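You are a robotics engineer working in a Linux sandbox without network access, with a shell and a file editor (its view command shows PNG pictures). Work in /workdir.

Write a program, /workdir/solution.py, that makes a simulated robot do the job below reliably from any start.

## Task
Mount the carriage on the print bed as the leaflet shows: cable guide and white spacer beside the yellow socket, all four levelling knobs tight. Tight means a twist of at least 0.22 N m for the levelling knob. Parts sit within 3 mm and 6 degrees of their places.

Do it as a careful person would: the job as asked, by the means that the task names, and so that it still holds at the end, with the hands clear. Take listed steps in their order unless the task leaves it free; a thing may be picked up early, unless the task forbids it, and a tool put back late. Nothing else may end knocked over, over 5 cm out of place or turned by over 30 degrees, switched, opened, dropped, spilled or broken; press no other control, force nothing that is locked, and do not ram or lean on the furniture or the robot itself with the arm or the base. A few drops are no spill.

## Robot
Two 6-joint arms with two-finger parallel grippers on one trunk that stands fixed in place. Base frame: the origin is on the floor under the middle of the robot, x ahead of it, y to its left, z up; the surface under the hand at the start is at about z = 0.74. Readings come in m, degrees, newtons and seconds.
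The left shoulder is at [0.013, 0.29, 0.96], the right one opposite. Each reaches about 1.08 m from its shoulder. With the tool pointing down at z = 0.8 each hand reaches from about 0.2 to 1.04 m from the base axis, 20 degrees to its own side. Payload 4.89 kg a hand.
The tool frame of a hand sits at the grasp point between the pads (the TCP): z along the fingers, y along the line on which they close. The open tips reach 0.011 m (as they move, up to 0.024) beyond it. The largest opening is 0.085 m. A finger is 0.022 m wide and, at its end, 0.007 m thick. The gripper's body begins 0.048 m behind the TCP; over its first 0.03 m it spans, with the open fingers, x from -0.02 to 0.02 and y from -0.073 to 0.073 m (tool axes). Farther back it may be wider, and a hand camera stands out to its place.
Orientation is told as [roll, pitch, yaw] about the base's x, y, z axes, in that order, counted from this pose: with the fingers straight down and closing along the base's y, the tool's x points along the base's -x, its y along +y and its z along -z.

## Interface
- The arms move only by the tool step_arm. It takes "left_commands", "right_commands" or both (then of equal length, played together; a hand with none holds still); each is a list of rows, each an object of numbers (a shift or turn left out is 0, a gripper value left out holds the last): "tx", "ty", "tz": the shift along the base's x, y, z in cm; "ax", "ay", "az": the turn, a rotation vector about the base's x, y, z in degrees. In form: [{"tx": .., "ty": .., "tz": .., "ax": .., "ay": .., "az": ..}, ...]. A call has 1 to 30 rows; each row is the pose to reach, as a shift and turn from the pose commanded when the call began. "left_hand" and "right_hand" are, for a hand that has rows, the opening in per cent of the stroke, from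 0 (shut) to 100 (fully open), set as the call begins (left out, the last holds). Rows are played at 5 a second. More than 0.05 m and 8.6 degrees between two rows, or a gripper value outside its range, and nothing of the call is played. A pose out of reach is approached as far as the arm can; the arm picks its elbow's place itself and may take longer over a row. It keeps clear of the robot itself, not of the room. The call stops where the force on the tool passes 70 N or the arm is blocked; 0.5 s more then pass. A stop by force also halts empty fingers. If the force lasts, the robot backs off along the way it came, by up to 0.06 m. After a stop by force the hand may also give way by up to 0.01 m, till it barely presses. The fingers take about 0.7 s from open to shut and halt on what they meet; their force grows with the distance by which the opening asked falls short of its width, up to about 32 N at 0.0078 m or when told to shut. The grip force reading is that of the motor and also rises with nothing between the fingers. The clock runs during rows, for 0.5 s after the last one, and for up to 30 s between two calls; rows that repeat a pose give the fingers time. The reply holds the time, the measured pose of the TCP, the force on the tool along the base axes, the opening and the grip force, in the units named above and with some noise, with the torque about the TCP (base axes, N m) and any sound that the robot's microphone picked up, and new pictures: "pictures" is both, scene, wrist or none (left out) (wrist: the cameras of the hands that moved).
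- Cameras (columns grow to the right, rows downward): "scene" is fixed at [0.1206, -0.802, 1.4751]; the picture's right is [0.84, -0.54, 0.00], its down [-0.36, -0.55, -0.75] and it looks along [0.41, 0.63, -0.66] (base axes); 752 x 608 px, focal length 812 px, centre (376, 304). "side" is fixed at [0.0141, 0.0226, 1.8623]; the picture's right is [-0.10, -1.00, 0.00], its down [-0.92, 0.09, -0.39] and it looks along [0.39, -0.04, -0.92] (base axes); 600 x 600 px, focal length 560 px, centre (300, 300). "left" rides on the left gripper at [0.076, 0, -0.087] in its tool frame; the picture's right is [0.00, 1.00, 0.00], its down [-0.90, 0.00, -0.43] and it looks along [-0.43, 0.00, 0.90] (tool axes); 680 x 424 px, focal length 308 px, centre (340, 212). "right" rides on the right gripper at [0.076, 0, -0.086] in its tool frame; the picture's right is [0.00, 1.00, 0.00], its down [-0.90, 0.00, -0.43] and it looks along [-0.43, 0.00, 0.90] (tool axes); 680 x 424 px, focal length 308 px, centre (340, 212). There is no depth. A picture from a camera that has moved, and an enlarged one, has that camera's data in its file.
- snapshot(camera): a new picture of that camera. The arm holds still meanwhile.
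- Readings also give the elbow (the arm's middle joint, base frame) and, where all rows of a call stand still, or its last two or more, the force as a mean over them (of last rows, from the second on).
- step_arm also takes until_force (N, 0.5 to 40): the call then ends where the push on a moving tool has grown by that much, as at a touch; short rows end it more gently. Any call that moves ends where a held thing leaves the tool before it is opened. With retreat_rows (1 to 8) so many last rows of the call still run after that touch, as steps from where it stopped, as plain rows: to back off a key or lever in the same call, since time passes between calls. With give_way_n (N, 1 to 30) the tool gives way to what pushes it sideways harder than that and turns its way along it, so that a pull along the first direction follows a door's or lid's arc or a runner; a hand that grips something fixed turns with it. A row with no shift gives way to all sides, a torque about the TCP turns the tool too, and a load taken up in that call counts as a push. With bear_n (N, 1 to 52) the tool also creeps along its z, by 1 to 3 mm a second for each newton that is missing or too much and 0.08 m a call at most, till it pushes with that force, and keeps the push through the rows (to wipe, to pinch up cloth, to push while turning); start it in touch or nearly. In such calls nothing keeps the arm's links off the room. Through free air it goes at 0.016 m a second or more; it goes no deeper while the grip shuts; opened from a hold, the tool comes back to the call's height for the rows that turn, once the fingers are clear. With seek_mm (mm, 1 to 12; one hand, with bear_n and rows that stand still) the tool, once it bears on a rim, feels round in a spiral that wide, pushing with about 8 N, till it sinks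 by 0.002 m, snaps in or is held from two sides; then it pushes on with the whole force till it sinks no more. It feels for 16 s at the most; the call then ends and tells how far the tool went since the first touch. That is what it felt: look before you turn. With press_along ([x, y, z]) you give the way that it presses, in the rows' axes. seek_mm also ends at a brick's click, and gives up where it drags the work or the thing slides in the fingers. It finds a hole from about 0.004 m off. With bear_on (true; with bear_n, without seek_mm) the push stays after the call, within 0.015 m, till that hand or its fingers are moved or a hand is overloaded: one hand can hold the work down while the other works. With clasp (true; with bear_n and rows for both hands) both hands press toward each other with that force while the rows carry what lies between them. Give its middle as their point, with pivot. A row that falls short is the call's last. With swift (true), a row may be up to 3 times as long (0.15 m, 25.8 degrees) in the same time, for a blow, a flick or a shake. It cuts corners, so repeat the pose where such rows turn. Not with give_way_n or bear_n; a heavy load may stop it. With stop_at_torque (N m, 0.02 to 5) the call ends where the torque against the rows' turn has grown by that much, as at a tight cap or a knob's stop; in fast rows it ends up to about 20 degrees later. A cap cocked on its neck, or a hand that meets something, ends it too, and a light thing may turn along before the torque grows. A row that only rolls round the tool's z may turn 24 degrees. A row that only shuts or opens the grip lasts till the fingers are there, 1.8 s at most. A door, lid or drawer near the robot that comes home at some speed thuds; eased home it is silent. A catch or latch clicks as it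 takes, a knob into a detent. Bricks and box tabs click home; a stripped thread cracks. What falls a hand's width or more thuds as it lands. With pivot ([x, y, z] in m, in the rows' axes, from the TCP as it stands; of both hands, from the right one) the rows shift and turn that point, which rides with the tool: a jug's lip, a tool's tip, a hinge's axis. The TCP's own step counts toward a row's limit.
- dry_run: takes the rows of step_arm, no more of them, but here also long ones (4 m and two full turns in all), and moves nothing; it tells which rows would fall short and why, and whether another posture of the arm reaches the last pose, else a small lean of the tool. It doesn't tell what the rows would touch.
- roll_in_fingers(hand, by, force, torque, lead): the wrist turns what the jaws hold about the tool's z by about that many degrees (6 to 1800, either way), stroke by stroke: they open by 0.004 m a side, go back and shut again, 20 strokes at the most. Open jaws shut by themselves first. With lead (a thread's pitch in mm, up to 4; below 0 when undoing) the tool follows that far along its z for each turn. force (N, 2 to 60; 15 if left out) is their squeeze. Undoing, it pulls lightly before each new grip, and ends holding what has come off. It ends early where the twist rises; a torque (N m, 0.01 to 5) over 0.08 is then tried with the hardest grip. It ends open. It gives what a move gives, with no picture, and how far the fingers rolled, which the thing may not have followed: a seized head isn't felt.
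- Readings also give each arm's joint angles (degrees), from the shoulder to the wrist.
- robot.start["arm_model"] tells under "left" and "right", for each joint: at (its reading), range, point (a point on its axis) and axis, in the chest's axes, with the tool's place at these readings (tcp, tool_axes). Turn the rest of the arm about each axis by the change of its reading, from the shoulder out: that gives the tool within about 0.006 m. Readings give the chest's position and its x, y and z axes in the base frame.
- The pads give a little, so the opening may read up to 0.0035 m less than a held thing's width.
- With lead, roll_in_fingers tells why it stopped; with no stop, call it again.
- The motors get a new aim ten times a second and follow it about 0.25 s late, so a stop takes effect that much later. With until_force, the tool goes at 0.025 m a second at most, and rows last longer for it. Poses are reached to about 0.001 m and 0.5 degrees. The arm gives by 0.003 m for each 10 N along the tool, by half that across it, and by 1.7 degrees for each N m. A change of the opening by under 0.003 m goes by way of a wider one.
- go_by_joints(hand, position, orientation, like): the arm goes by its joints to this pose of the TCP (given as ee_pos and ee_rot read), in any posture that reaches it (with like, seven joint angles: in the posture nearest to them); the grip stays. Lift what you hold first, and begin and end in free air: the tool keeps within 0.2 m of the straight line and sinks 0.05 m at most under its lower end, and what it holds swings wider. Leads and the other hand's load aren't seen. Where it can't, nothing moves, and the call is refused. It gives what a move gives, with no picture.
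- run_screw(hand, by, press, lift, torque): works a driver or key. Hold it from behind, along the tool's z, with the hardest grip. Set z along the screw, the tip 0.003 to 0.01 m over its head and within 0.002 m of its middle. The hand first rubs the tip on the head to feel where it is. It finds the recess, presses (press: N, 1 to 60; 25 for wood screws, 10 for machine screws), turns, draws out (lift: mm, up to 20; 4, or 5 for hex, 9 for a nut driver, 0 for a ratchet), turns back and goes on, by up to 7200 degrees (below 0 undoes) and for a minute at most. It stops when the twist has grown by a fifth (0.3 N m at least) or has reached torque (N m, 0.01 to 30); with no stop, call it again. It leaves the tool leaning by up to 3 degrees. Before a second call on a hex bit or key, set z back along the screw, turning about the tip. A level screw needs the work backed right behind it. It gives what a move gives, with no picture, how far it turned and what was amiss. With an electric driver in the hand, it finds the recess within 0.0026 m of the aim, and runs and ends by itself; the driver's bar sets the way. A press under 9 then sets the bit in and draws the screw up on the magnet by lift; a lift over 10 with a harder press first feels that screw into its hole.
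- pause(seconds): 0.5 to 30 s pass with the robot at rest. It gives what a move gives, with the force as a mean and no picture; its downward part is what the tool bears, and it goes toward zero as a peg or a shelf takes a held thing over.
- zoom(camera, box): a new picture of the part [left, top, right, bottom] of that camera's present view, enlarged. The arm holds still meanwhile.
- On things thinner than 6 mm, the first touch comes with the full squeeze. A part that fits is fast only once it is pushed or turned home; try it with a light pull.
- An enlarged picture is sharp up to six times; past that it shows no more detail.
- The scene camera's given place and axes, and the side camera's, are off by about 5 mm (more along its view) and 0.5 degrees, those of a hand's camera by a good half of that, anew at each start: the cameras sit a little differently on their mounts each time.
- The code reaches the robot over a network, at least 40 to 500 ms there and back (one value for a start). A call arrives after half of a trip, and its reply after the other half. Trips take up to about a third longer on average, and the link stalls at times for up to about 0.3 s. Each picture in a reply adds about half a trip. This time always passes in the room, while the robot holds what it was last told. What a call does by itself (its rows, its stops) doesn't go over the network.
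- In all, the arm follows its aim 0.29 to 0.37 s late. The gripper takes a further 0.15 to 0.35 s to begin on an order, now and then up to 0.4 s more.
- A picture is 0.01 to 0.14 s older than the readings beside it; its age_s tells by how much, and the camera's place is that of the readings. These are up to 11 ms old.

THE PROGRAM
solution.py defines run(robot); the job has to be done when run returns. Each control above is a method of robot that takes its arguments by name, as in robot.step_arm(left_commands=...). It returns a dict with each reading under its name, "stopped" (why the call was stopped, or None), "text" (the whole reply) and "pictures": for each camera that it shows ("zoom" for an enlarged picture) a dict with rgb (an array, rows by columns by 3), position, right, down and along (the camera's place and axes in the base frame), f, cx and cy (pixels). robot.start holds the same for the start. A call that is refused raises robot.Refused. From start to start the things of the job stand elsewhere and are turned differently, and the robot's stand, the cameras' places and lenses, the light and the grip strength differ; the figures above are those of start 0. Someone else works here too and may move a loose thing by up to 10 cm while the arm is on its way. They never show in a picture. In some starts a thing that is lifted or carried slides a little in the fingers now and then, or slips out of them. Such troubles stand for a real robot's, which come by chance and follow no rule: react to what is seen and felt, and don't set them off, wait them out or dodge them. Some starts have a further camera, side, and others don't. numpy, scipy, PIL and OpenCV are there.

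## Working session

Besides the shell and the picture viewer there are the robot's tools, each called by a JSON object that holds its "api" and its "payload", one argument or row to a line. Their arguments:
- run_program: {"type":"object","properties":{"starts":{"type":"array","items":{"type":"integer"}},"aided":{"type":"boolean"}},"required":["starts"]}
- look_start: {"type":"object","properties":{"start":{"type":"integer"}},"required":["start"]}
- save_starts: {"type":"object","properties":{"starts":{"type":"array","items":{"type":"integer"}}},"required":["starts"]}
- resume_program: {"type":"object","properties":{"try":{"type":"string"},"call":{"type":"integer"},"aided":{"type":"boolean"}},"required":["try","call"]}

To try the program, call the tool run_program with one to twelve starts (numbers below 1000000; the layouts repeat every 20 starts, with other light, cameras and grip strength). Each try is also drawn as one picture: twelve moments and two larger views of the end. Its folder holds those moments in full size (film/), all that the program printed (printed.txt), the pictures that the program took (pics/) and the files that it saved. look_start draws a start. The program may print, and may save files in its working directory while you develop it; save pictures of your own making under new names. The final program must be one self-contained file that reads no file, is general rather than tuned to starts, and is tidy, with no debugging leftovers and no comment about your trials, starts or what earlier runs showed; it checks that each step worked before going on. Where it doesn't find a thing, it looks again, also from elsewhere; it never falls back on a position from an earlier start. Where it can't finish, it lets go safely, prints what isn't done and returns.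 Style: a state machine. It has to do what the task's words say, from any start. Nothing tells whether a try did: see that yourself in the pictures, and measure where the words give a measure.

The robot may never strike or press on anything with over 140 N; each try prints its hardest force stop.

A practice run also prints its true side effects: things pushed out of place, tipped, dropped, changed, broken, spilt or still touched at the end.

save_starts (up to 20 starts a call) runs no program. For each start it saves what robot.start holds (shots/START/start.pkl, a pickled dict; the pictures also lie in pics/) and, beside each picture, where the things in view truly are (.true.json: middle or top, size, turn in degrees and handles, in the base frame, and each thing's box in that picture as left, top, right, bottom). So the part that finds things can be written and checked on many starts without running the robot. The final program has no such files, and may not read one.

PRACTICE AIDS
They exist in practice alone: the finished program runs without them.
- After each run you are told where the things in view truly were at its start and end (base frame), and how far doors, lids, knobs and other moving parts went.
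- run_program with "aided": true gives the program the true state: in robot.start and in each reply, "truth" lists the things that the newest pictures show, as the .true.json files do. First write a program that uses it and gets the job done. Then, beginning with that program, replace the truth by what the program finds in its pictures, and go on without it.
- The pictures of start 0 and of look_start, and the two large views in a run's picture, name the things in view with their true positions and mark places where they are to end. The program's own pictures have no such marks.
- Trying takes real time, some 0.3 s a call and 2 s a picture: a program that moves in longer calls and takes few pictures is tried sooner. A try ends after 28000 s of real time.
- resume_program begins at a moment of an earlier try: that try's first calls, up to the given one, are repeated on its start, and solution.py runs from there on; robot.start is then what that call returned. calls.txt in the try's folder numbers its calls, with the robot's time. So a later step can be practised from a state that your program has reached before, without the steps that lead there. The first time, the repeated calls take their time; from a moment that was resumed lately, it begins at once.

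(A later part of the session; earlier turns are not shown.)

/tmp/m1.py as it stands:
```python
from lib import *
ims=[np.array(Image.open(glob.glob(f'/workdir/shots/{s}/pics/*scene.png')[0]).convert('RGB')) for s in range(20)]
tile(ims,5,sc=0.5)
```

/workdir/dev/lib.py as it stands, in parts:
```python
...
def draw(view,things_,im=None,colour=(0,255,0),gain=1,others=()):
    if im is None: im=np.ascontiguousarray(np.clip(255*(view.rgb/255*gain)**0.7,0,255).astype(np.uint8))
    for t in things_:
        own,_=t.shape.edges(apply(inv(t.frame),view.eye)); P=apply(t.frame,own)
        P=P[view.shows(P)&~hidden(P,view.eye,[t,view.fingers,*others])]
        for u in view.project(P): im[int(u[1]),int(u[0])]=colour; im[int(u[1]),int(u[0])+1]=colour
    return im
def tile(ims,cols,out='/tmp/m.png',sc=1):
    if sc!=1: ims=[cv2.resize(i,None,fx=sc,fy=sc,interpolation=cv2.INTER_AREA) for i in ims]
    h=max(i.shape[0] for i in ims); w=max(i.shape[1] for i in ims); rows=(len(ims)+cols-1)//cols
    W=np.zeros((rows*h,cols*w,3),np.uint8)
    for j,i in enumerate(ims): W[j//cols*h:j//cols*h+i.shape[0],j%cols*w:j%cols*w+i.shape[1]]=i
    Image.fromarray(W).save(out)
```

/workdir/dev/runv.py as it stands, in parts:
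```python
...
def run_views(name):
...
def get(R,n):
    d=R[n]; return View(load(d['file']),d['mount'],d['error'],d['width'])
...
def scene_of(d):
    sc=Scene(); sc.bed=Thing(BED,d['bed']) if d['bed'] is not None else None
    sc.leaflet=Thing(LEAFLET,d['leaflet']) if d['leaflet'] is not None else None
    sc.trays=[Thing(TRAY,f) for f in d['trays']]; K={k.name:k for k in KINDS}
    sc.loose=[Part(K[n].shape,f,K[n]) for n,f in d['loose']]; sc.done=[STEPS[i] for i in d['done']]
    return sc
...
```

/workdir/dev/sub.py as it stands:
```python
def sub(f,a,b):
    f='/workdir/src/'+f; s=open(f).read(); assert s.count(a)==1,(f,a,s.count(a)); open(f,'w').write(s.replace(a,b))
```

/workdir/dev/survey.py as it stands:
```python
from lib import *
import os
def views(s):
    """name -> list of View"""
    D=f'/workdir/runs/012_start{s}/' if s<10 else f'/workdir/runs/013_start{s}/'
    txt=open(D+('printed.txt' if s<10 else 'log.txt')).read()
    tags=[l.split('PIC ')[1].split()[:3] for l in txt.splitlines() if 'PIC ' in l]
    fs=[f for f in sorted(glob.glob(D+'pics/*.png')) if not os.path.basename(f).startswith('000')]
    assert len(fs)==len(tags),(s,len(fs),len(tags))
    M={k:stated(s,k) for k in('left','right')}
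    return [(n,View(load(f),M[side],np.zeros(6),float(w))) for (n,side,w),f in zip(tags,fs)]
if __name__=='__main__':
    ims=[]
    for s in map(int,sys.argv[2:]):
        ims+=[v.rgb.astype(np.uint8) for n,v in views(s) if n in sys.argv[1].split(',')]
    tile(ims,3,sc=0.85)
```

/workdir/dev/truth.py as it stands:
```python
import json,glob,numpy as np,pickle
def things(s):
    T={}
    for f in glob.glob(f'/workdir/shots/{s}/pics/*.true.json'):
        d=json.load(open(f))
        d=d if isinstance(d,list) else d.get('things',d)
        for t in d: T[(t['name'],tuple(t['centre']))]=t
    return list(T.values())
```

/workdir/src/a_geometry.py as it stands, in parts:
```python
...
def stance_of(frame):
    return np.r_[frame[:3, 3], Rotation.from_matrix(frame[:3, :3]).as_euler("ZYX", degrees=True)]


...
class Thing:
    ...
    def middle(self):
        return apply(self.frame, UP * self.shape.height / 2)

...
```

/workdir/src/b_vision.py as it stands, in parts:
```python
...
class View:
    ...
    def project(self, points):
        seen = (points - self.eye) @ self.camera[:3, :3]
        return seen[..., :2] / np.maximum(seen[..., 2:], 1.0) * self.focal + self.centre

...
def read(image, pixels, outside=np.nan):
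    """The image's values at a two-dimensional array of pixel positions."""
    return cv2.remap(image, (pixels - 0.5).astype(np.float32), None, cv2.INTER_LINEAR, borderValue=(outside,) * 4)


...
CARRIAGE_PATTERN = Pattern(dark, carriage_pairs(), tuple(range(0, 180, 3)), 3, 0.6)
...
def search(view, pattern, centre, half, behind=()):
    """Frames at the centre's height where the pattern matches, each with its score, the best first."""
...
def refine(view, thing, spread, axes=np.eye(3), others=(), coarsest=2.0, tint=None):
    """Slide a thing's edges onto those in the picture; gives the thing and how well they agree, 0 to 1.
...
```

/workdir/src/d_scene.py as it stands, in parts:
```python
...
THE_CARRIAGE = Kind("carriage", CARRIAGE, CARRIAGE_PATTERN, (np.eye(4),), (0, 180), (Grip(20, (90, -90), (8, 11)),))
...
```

View /tmp/m.png

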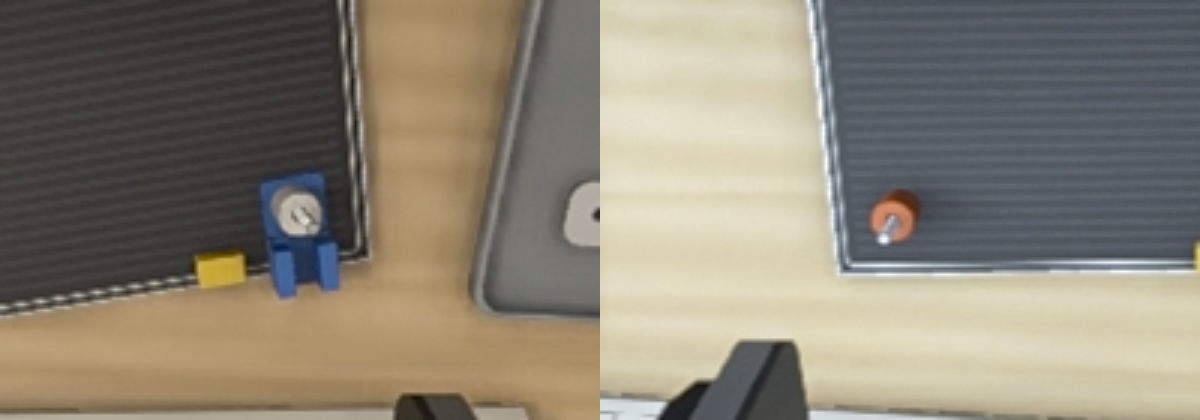

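```bash
cd /workdir/dev; echo $PYTHONPATH; cat > /workdir/dev/py <<'EOF'
#!/bin/bash
cd /workdir/dev; PYTHONPATH=/workdir/dev:$PYTHONPATH exec python "$@"
EOF
chmod +x py; ./py /tmp/m1.py
```

```text
(no output)
```

View /tmp/m.png

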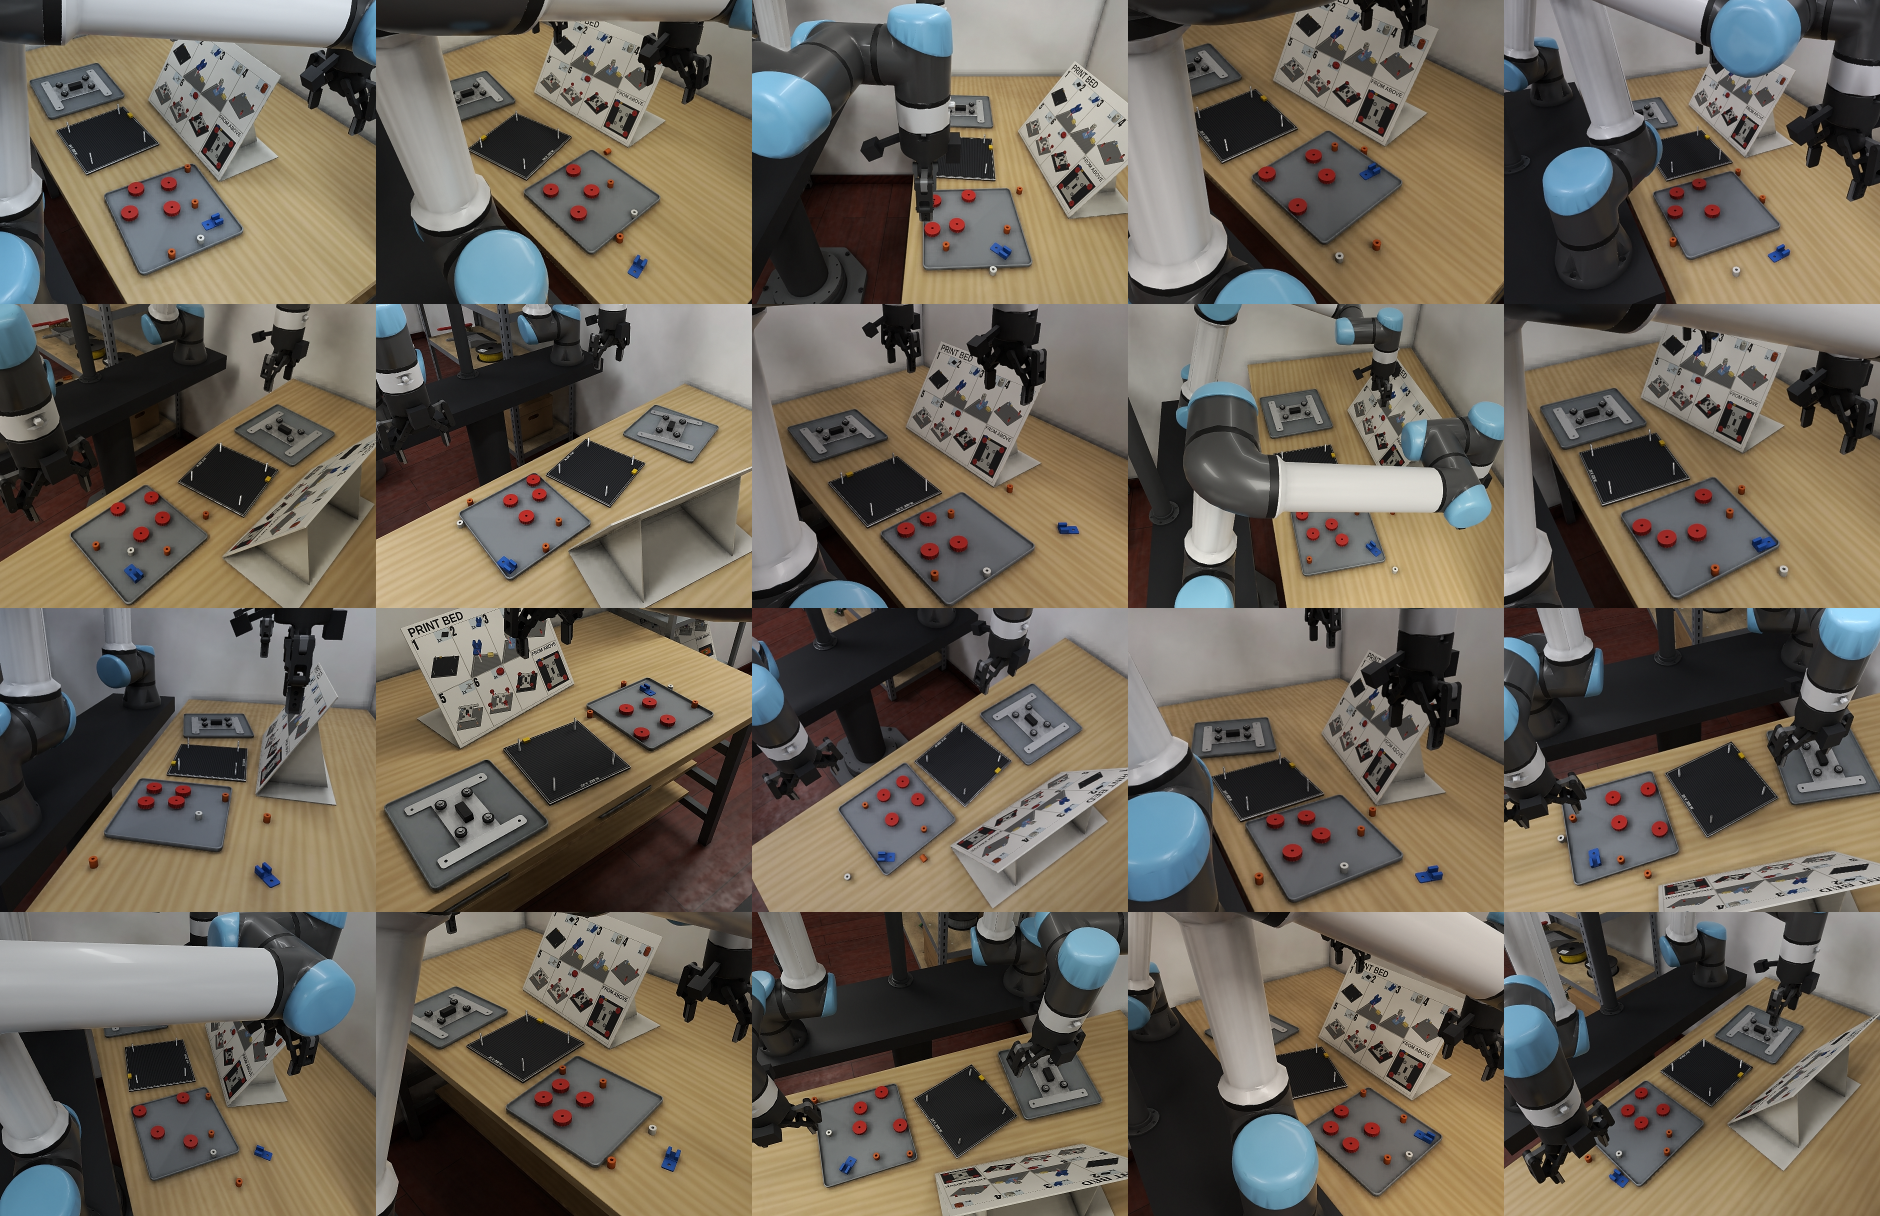

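```bash
cd /workdir/dev; cat > /tmp/m2.py <<'EOF'
from lib import *
from survey import views
ims=[]
for s in range(20):
    V=views(s)
    if s==0: print([(n,v.eye.round()) for n,v in V])
    n,v=max(V,key=lambda nv:nv[1].eye[1])
    xs=np.arange(100,1100,4); ys=np.arange(1000,100,-4)
    G=np.stack([*np.meshgrid(xs,ys,indexing='ij'),np.full((len(xs),len(ys)),740)],-1).astype(float)
    im=np.nan_to_num(read(v.rgb,v.project(G)))[::-1]
    im=np.ascontiguousarray(np.clip(255*(im/255)**0.7,0,255).astype(np.uint8))
    for y in range(400,1000,100): cv2.line(im,((1000-y)//4,0),((1000-y)//4,8 if y!=600 else 250),(255,0,0),1)
    cv2.putText(im,str(s),(5,30),0,0.7,(0,255,0),2)
    ims.append(im)
tile(ims,7)
EOF
./py /tmp/m2.py
```

```text
[('A', array([ 457., -100., 1237.])), ('B', array([ 409., -100., 1200.])), ('C', array([ 415., -255., 1170.])), ('D', array([ 371., -253., 1146.])), ('E', array([ 405., -254., 1036.])), ('cable_guide', array([ 412., -342.,  937.])), ('short_spacer', array([ 360., -368.,  936.])), ('levelling_knob', array([ 312., -160.,  936.])), ('LA', array([ 404.,  376., 1170.])), ('carriage', array([363., 369., 986.]))]
```

View /tmp/m.png

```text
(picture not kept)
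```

```bash
cd /workdir/dev; ./py -c "
from sub import sub
sub('e_job.py','hand.shoulder[:2] + [320, 240 * hand.outward]','hand.shoulder[:2] + [330, 90 * hand.outward]')"; cd ..; grep -v -E "   dry|STATE (CHOOSE|CARRY|INSERT)|trays|viewpoints|settle|   seen|PIC" runs/020_start1/log.txt | cut -c1-210 | sed -n '8,130p'
```

```text
[18] socket [1.6  0.06 0.05 0.05]
[44] calib [411.59  50.93 746.1   14.11   0.     0.  ] [ 2.3   0.36  1.04 -0.16 -0.29  0.28] [217, 197, 196, 204, 119, 206, 107]
[44] STATE SURVEY the cable guide at (-80, 80) mm on the bed
[53] STATE APPROACH the cable guide at (-80, 80) mm on the bed
[76] STATE GRASP the cable guide at (-80, 80) mm on the bed
[76] grasp [ 363.27 -443.34  767.43   12.38    0.      0.  ] 32.0
[81] still there [-0.02  0.09  0.  ] 0.46
[91] shut 24.1 [-0.17 -0.16  0.37  0.42  0.2  -0.1 ] 38.2
[98] bed 72 29 [-0.46 -0.14  0.    0.01]
[98] load [-23.8  -0.  -21.2   0. ] steady [ 0.1  0.4 -0.5  0.4] 0.43 slid [ 0.2  0.4 -0.5  0.5] 0.43 TRUE-was [-0.1 -0.1  0.8] 0
[106]    >> stopped in row 4 (right hand): touch
[106] insert [308.71 131.78 775.43 103.95  -0.36  -0.13] 28.1 0 left 34.87 of 39.7 off [-0.85  0.42 34.94] [ 0.   0.4 -0.3]
[126]    >> the right tool went since the first touch: [0.0003, -0.0043, 0.0]
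[126] seek [-0.11 -3.88 -0.73  1.05  0.16  0.33]
[128] STATE CHECK the cable guide at (-80, 80) mm on the bed
[130] in place the cable guide at (-80, 80) mm on the bed [-0.2  -3.01  0.    0.49] 0.41
[132] in place the cable guide at (-80, 80) mm on the bed [-0.23 -3.2   0.    0.52] 0.41
[132] Trouble in CHECK: the cable guide at (-80, 80) mm on the bed is not in its place
[132] STATE RECOVER the cable guide at (-80, 80) mm on the bed
[134] STATE FIND_BED the cable guide at (-80, 80) mm on the bed
[140] bed pattern [410.75  50.25 746.1   14.12   0.     0.  ] 0.99
[140] STATE FIND_LEAFLET the cable guide at (-80, 80) mm on the bed
[144] leaflet [623.36  37.44 739.1    2.09 -63.     0.  ] 1.0
[144] STATE MEASURE_BED the cable guide at (-80, 80) mm on the bed
[146] bed found [411.9   48.81 746.1   14.45   0.     0.  ] 219 99
[146] socket [1.59 0.05 0.05 0.05]
[146] STATE RECHECK the cable guide at (-80, 80) mm on the bed
[146] in place the cable guide at (-80, 80) mm on the bed [ 0.47 -0.67  0.   -0.26] 0.4
[146] STATE SURVEY the white spacer at (-80, 80) mm on the bed
[154] STATE APPROACH the white spacer at (-80, 80) mm on the bed
[188] STATE GRASP the white spacer at (-80, 80) mm on the bed
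[188] grasp [ 450.59 -343.89  771.3    90.      0.      0.  ] 24.0
[204] still there [ 0.36 -0.01  0.  ] 0.43
[211] shut 15.8 [-0.79 -1.61  0.6   0.3  -0.1   0.1 ] 37.7
[220] bed 79 33 [-0.69 -0.67  0.   -0.08]
[220] load [ -4.4  -0.  -21.3  -0. ] steady [-0.2  0.7  0.1  0.5] 0.32 slid [ 0.6  0.6 -1.1  5.4] 0.34 TRUE-was [-0.7 -0.5  0.7] 0
[230] insert [315.44 101.61 777.88 -60.62  -0.53  -0.01] 22.8 0 left -0.28 of 36.7 off [ 0.53 -0.58 -0.27] [2.3 0.5 4.2]
[231] STATE CHECK the white spacer at (-80, 80) mm on the bed
[233] in place the white spacer at (-80, 80) mm on the bed [-0.35 -0.28  0.   -0.  ] 0.38
[233] STATE APPROACH the orange spacer at (80, 80) mm on the bed
[240] STATE GRASP the orange spacer at (80, 80) mm on the bed
[240] grasp [ 480.9  -245.64  771.3     0.      0.      0.  ] 24.0
[245] still there [0.15 0.1  0.  ] 0.44
[252] shut 15.9 [-0.2  -0.66 -1.    0.1   0.   -0.5 ] 37.5
[257] bed 82 35 [0.31 0.67 0.   0.07]
[257] load [  0.2   0.  -18.2  -0. ] steady [0.9 0.5 0.1 0. ] 0.45 slid [ 1.4  0.5 -0.7  1.8] 0.47 TRUE-was [-0.1  0.3  1.6] 0
[272] insert [467.99 145.73 773.16  -0.59   0.    -0.  ] 22.9 0 left -0.26 of 39.7 off [ 0.73 -0.83 -0.27] [-1.1 -0.7  5.3]
[274] STATE CHECK the orange spacer at (80, 80) mm on the bed
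[276] in place the orange spacer at (80, 80) mm on the bed [ 0.07 -0.6   0.    0.  ] 0.37
[276] STATE APPROACH the orange spacer at (-80, -80) mm on the bed
[284] STATE GRASP the orange spacer at (-80, -80) mm on the bed
[284] grasp [ 374.58 -376.37  767.3    90.      0.      0.  ] 24.0
[290] still there [0.01 0.16 0.  ] 0.44
[297] shut 15.2 [-0.18  0.67 -1.2   0.2   0.    0.  ] 37.9
[302] bed 115 50 [ 0.45 -0.08  0.   -0.01]
[302] load [  2.3   0.  -18.    0. ] steady [ 0.7  0.7 -0.4  0.2] 0.39 slid [ 1.9  0.6 -2.3  1. ] 0.42 TRUE-was [-0.9 -0.3  1.9] 1
[315] insert [355.06 -51.71 773.54  89.44  -0.2   -0.07] 21.8 0 left -1.24 of 39.7 off [ 0.56  0.79 -1.24] [ 0.6 -1.4  2.1]
[317] STATE CHECK the orange spacer at (-80, -80) mm on the bed
[318] in place the orange spacer at (-80, -80) mm on the bed [ 0.61  0.03  0.   -0.  ] 0.38
[318] STATE APPROACH the orange spacer at (80, -80) mm on the bed
[326] STATE GRASP the orange spacer at (80, -80) mm on the bed
[326] grasp [ 571.29 -148.47  767.3     0.      0.      0.  ] 24.0
[332] still there [0.78 0.09 0.  ] 0.17
[332] Trouble in GRASP: the orange spacer is not where it was
[332] STATE RECOVER the orange spacer at (80, -80) mm on the bed
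[334] STATE FIND_BED the orange spacer at (80, -80) mm on the bed
[338] bed pattern [410.84  50.48 746.1   14.38   0.     0.  ] 1.0
[338] STATE FIND_LEAFLET the orange spacer at (80, -80) mm on the bed
[341] leaflet [623.47  37.39 739.1    2.09 -63.     0.  ] 1.0
[341] STATE MEASURE_BED the orange spacer at (80, -80) mm on the bed
[344] bed found [411.61  48.75 746.1   14.44   0.     0.  ] 219 99
[344] STATE RECHECK the orange spacer at (80, -80) mm on the bed
[344] in place the orange spacer at (80, -80) mm on the bed [-1.02  0.08  0.    0.  ] 0.02
[344] STATE SURVEY the orange spacer at (80, -80) mm on the bed
[352] STATE APPROACH the orange spacer at (80, -80) mm on the bed
[373] STATE GRASP the orange spacer at (80, -80) mm on the bed
[373] grasp [ 571.77 -148.6   767.3     0.      0.      0.  ] 24.0
[378] still there [0.39 0.21 0.  ] 0.17
[378] Trouble in GRASP: the orange spacer is not where it was
[378] STATE RECOVER the orange spacer at (80, -80) mm on the bed
[380] STATE FIND_BED the orange spacer at (80, -80) mm on the bed
[385] bed pattern [411.13  50.76 746.1   14.14   0.     0.  ] 0.98
[385] STATE FIND_LEAFLET the orange spacer at (80, -80) mm on the bed
[388] leaflet [623.75  37.46 739.1    2.11 -63.     0.  ] 1.0
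[388] STATE MEASURE_BED the orange spacer at (80, -80) mm on the bed
[391] bed found [411.76  48.54 746.1   14.43   0.     0.  ] 219 99
[391] STATE RECHECK the orange spacer at (80, -80) mm on the bed
[391] in place the orange spacer at (80, -80) mm on the bed [-0.97  0.16  0.    0.  ] 0.02
[391] STATE SURVEY the orange spacer at (80, -80) mm on the bed
[399] STATE APPROACH the orange spacer at (80, -80) mm on the bed
[417] STATE GRASP the orange spacer at (80, -80) mm on the bed
[417] grasp [ 571.75 -148.72  767.3    -0.      0.      0.  ] 24.0
[423] still there [0.32 0.35 0.  ] 0.21
[429] shut 14.6 [-2.35  0.32  2.7   0.1  -0.2  -0.2 ] 37.7
[434] bed 94 42 [ 0.34  0.14  0.   -0.01]
[434] load [  2.3   0.  -21.9   0. ] steady [-0.4  0.4  0.3  0. ] 0.18 slid [-2.3  0.6  2.8 -3.2] 0.22 TRUE-was [ 0.7 -0.5 -0.2] 91
[446]    >> stopped in row 3 (right hand): touch
[446] insert [507.57  -9.3  776.72  -0.55  -0.04   0.03] 21.6 0 left 36.18 of 39.7 off [-0.35 -0.54 36.17] [-0.1  0.1  0.8]
[463]    >> the right tool went since the first touch: [-0.0033, -0.0076, -0.0115] | stopped in row 3 (right hand): it sank and bears again, or is held from two sides
[463] seek [-3.07 -8.2  24.68 -0.75 -0.46 -0.13]
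[465]    >> stopped in row 3 (right hand): touch
[465] push [-3.07 -8.2  24.68 -0.75 -0.46 -0.03]
[468] bed 79 28 [2.14 1.11 0.   1.5 ]
[468] load [  1.9   0.4 -21.6   0. ] steady [-0.1  0.2  0.2  0. ] 0.19 slid [ 0.6  0.2 -0.9  6.2] 0.22 TRUE-was [ 0.8 -0.3 -0.9] 91
[476]    >> stopped in row 5 (right hand): touch
[476] insert [511.34  -5.86 776.55   0.98  -0.04   0.04] 21.6 0 left 36.05 of 39.7 off [ 0.41 -0.19 36.05] [0.1 0.2 0. ]
[485]    >> the right tool went since the first touch: [-0.0016, -0.0039, -0.0056] | stopped in row 3 (right hand): it sank and bears again, or is held from two sides
[485] seek [-1.24 -3.64 30.65 -0.88 -0.06 -0.14]
[492] bed 79 27 [-0.74  1.2   0.    0.24]
[492] load [ -1.9   0.6 -16.4   0. ] steady [-0.5 -0.1 -0.2 -0.3] 0.2 slid [ 1.7  0.1 -2.5 -3. ] 0.22 TRUE-was [ 4.8 -0.9 -6.2] 91
[502]    >> stopped in row 3 (right hand): touch
[502] insert [515.06  -4.   771.65   1.27   0.27   0.05] 21.6 0 left 40.95 of 39.7 off [ 0.33  0.31 40.95] [0.3 0.1 1.2]
[514]    >> the right tool went since the first touch: [-0.0021, -0.0117, -0.0111] | stopped in row 3 (right hand): it sank and bears again, or is held from two sides
[514] seek [ -1.86 -11.2   29.95   1.63   1.13  -0.15]
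[521] bed 76 26 [0.58 0.97 0.   0.14]
[521] load [ -6.4   0.4 -10.9  -0.3] steady [ 0.   1.1 -0.4  0.1] 0.12 slid [ 2.3  0.3 -2.9 -9.6] 0.22 TRUE-was [  9.1  -0.3 -11. ] 92
[540]    >> stopped in row 3 (right hand): touch
[540] insert [519.72  -2.92 774.02   1.36   9.86   0.03] 21.6 6 left 32.18 of 33.7 off [-1.49  0.78 38.21] [ 0.5 -0.8  3.2]
[547]    >> the right tool went since the first touch: [-0.0025, -0.0079, -0.0053] | stopped in row 3 (right hand): it sank and bears again, or is held from two sides
[547] seek [-4.02 -7.68 26.88  2.04  0.44  0.47]
[547] Trouble in INSERT: the orange spacer does not go onto its stud
[547] STATE RECOVER the orange spacer at (80, -80) mm on the bed
[548] Trouble in RECOVER: there is no place to put the part down
```

```bash
cd /workdir; grep -E "seen orange spacer \[ *57|PIC" runs/020_start1/log.txt | grep -B1 "seen" | grep -v '^--' | cut -c1-140 | head -40;  grep -A1 -E "\[33[0-2]\] PIC" runs/020_start1/log.txt; echo; grep -E "seen orange spacer \[ *77|PIC" runs/020_start12/log.txt | grep -B1 "seen" | grep -v '^--' | cut -c1-140 | head
```

```text
[53] PIC 12 right [ 440.4 -279.3 1057.9    0.2    0.     0.2] 85.3
[53]    seen orange spacer [ 572.02 -149.39  747.1 ] 2 90 0.17 0.49
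[53]    seen orange spacer [ 572.42 -148.9   747.1 ] 1 90 0.16 0.52
[154] PIC 24 right [ 441.6 -281.  1059.1   -0.1    0.3   -0.1] 85.1
[154]    seen orange spacer [ 572.1  -149.57  747.1 ] 0 90 0.17 0.51
[154]    seen orange spacer [ 572.42 -148.83  747.1 ] 1 90 0.15 0.48
[326] PIC 40 right [ 525.9 -149.4  851.2    1.2  -25.1   -0.2] 24.0
[326]    seen orange spacer [ 571.29 -148.47  748.1 ] 0 0 0.42 0.42
[352] PIC 47 right [ 441.2 -280.1 1058.3   -0.     0.1    0.1] 85.3
[352]    seen orange spacer [ 571.92 -149.33  747.1 ] 1 90 0.18 0.49
[352]    seen orange spacer [ 572.62 -148.92  747.1 ] 2 90 0.19 0.51
[373] PIC 48 right [ 514.5 -148.7  847.4    1.8  -29.9    0. ] 24.3
[373]    seen orange spacer [ 571.77 -148.6   748.1 ] 0 0 0.36 0.36
[399] PIC 55 right [ 444.1 -283.1 1058.2   -0.3    0.1   -0.4] 85.4
[399]    seen orange spacer [ 572.1  -148.95  747.1 ] 2 90 0.16 0.49
[399]    seen orange spacer [ 572.64 -148.9   747.1 ] 2 90 0.16 0.49
[417] PIC 56 right [ 516.2 -153.3  847.9    2.1  -30.    -0.2] 23.9
[417]    seen orange spacer [ 571.75 -148.72  748.1 ] 0 0 0.38 0.38
[332] PIC 41 right [ 571.9 -148.9  790.4    0.2    0.    -0.2] 24.0
[332] still there [0.78 0.09 0.  ] 0.17

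[91] PIC 14 right [ 709.2 -273.2  865.5   51.6   10.    -0.2] 31.8
[91]    seen orange spacer [ 770.01 -204.11  747.95] 15 90 0.17 0.44
```

```bash
cd /workdir/dev; cat > /tmp/m3.py <<'EOF'
from runv import *
R=run_views('020_start1')
ims=[]
for n in (40,41):
    v=get(R,n); im=draw(v,[])
    if n==40:
        c=v.project(np.array([572,-149,747.])).astype(int); im=cv2.resize(im[c[1]-50:c[1]+50,c[0]-60:c[0]+60],None,fx=5,fy=5,interpolation=cv2.INTER_CUBIC)
    ims.append(im)
tile(ims,2,sc=0.8)
EOF
./py /tmp/m3.py
```

```text
(no output)
```

View /tmp/m.png

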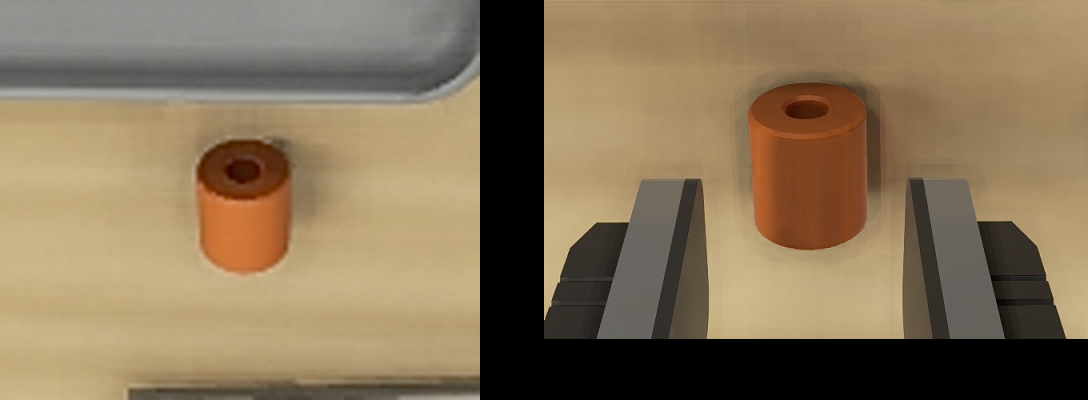

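```bash
cd /workdir; for s in 10 2 9; do echo == $s; grep -E "seen carriage|Trouble|PIC.*left" runs/020_start$s/log.txt | grep -B1 -E "seen|Trouble" | grep -v '^--' | cut -c1-140 | head -24; done; for k in guide white orange carriage knob; do echo $k; for f in runs/020_start*/log.txt; do grep -E "STATE GRASP|still there" $f | grep -A1 "GRASP.*$k" | grep still | awk '{printf "%s ", $NF}'; done; echo; done
```

```text
== 10
[291] PIC 46 left [ 421.8  394.7 1059.2    0.    -0.1    0.1] 85.2
[291]    seen carriage [366.68 382.47 753.86] 102 0 0.61 0.61
[291]    seen carriage [367.13 382.11 753.86] 102 0 0.59 0.59
[301] PIC 47 left [367.6 381.1 865.4  12.4   0.3  -0.1] 28.1
[301] Trouble in APPROACH: the carriage is not where it was
[333] PIC 53 left [ 422.   394.7 1059.2    0.1    0.     0. ] 85.3
[333]    seen carriage [366.81 382.39 753.86] 102 0 0.61 0.61
[333]    seen carriage [367.26 382.16 753.86] 102 0 0.59 0.59
[343] PIC 54 left [366.5 382.8 864.9  12.5  -0.1  -0.1] 27.3
[343] Trouble in APPROACH: the carriage is not where it was
[374] PIC 60 left [ 422.1  395.6 1059.    -0.2    0.    -0.1] 85.0
[374]    seen carriage [366.82 382.41 753.86] 102 0 0.61 0.61
[374]    seen carriage [367.24 382.13 753.86] 102 0 0.58 0.58
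[384] PIC 61 left [367.1 381.5 865.7  12.5   0.   -0.2] 28.1
[384] Trouble in APPROACH: the carriage is not where it was
[415] PIC 67 left [ 422.   394.7 1059.2    0.1   -0.2    0.1] 85.1
[415]    seen carriage [366.92 382.09 753.86] 102 0 0.61 0.61
[415]    seen carriage [367.09 382.46 753.86] 102 0 0.59 0.59
[425] PIC 68 left [366.9 383.4 863.5  12.4  -0.1  -0.1] 27.7
[425] Trouble in APPROACH: the carriage is not where it was
[456] PIC 74 left [ 422.4  394.8 1058.4   -0.1    0.    -0.1] 85.7
[456]    seen carriage [366.71 381.98 753.86] 102 0 0.61 0.61
[456]    seen carriage [366.99 382.12 753.86] 102 0 0.59 0.59
[465] PIC 75 left [366.9 381.9 864.5  12.5   0.   -0.2] 28.1
== 2
[288] PIC 47 left [ 665.5  402.9 1059.2    0.    -0.1    0. ] 85.1
[288]    seen carriage [653.29 379.28 754.12] 86 0 0.57 0.57
[288]    seen carriage [653.51 379.64 754.12] 86 0 0.56 0.56
[298] PIC 48 left [653.2 380.  865.8  -3.6   0.3  -0.1] 27.4
[298] Trouble in APPROACH: the carriage is not where it was
[332] PIC 54 left [ 665.   403.6 1058.8   -0.2    0.3   -0.1] 85.2
[332]    seen carriage [653.73 379.56 754.12] 86 0 0.58 0.58
[332]    seen carriage [653.53 379.36 754.12] 86 0 0.56 0.56
[341] PIC 55 left [653.4 379.  865.   -3.5  -0.3  -0.2] 28.4
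[341]    seen carriage [653.35 379.3  754.12] 86 0 0.48 0.48
== 9
[249] Trouble in GRASP: the orange spacer is not where it was
[365] PIC 54 left [ 423.8  464.6 1059.6   -0.     0.     0. ] 85.1
[365]    seen carriage [389.56 412.09 753.75] 89 0 0.61 0.61
[365]    seen carriage [389.64 412.25 753.75] 89 0 0.6 0.6
[376] PIC 55 left [387.2 412.5 864.3  -1.   -0.3   0.2] 28.0
[376] Trouble in APPROACH: the carriage is not where it was
[409] PIC 61 left [ 425.5  465.7 1060.    -0.2    0.    -0.2] 85.3
[409]    seen carriage [389.4  412.04 753.75] 89 0 0.61 0.61
[409]    seen carriage [389.6  412.22 753.75] 89 0 0.61 0.61
[418] PIC 62 left [389.7 412.8 865.2  -0.7   0.1   0.1] 27.8
[418]    seen carriage [389.48 412.74 753.75] 89 0 0.54 0.54
guide
0.46 0.41 0.4 0.41 0.42 0.41 0.38 0.44 
white
0.43 0.33 0.37 0.38 0.43 0.38 0.4 0.33 
orange
0.44 0.44 0.17 0.17 0.21 0.43 0.43 0.38 0.46 0.46 0.47 0.43 0.42 0.42 0.44 0.44 0.44 0.46 0.38 0.41 -0.01 0.43 0.37 0.42 0.45 0.42 0.02 0.42 
carriage
0.51 0.53 0.44 0.44 0.35 0.39 0.5 
knob
0.44 0.41 0.42 0.45 0.35 0.36 0.33 0.34 0.37 0.38 0.43 0.44 0.41 0.39 0.42 0.39 0.38 0.38 0.39 0.39 0.37 0.38 0.4 0.39 0.45 0.44 0.45 0.48 
```

```bash
cd /workdir/dev; cat > /tmp/m4.py <<'EOF'
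from runv import *
ims=[]
for s,n in ((10,47),(2,48),(2,55),(9,55)):
    R=run_views(f'020_start{s}'); v=get(R,n); sc=scene_of(R[n])
    c=[p for p in sc.loose if p.kind is THE_CARRIAGE][0]
    f=search(v,replace(CARRIAGE_PATTERN,enough=0.3),np.r_[c.middle[:2],sc.level+2],130,[t for t in sc.landmarks])
    print(s,n,[(stance_of(a)[:4],round(b,2)) for a,b in f[:3]], refine(v,c,(5,5,0,0,0,12),coarsest=4)[1])
    ims.append(draw(v,[c]))
tile(ims,2,sc=0.8)
EOF
./py /tmp/m4.py
```

```text
10 47 [(array([367.22, 382.73, 740.86, 103.71]), 0.6)] 0.539385920779526
2 48 [(array([652.53, 378.99, 741.12,  85.56]), 0.58), (array([602.71, 316.89, 741.12,  10.14]), 0.35)] 0.46195096948144715
2 55 [(array([652.46, 379.01, 741.12,  85.91]), 0.63), (array([603.24, 316.21, 741.12,  10.13]), 0.34)] 0.4776210902176153
9 55 [(array([389.08, 413.41, 740.75,  90.18]), 0.58), (array([338.91, 316.05, 740.75,  14.12]), 0.39)] 0.5200048850575356
```

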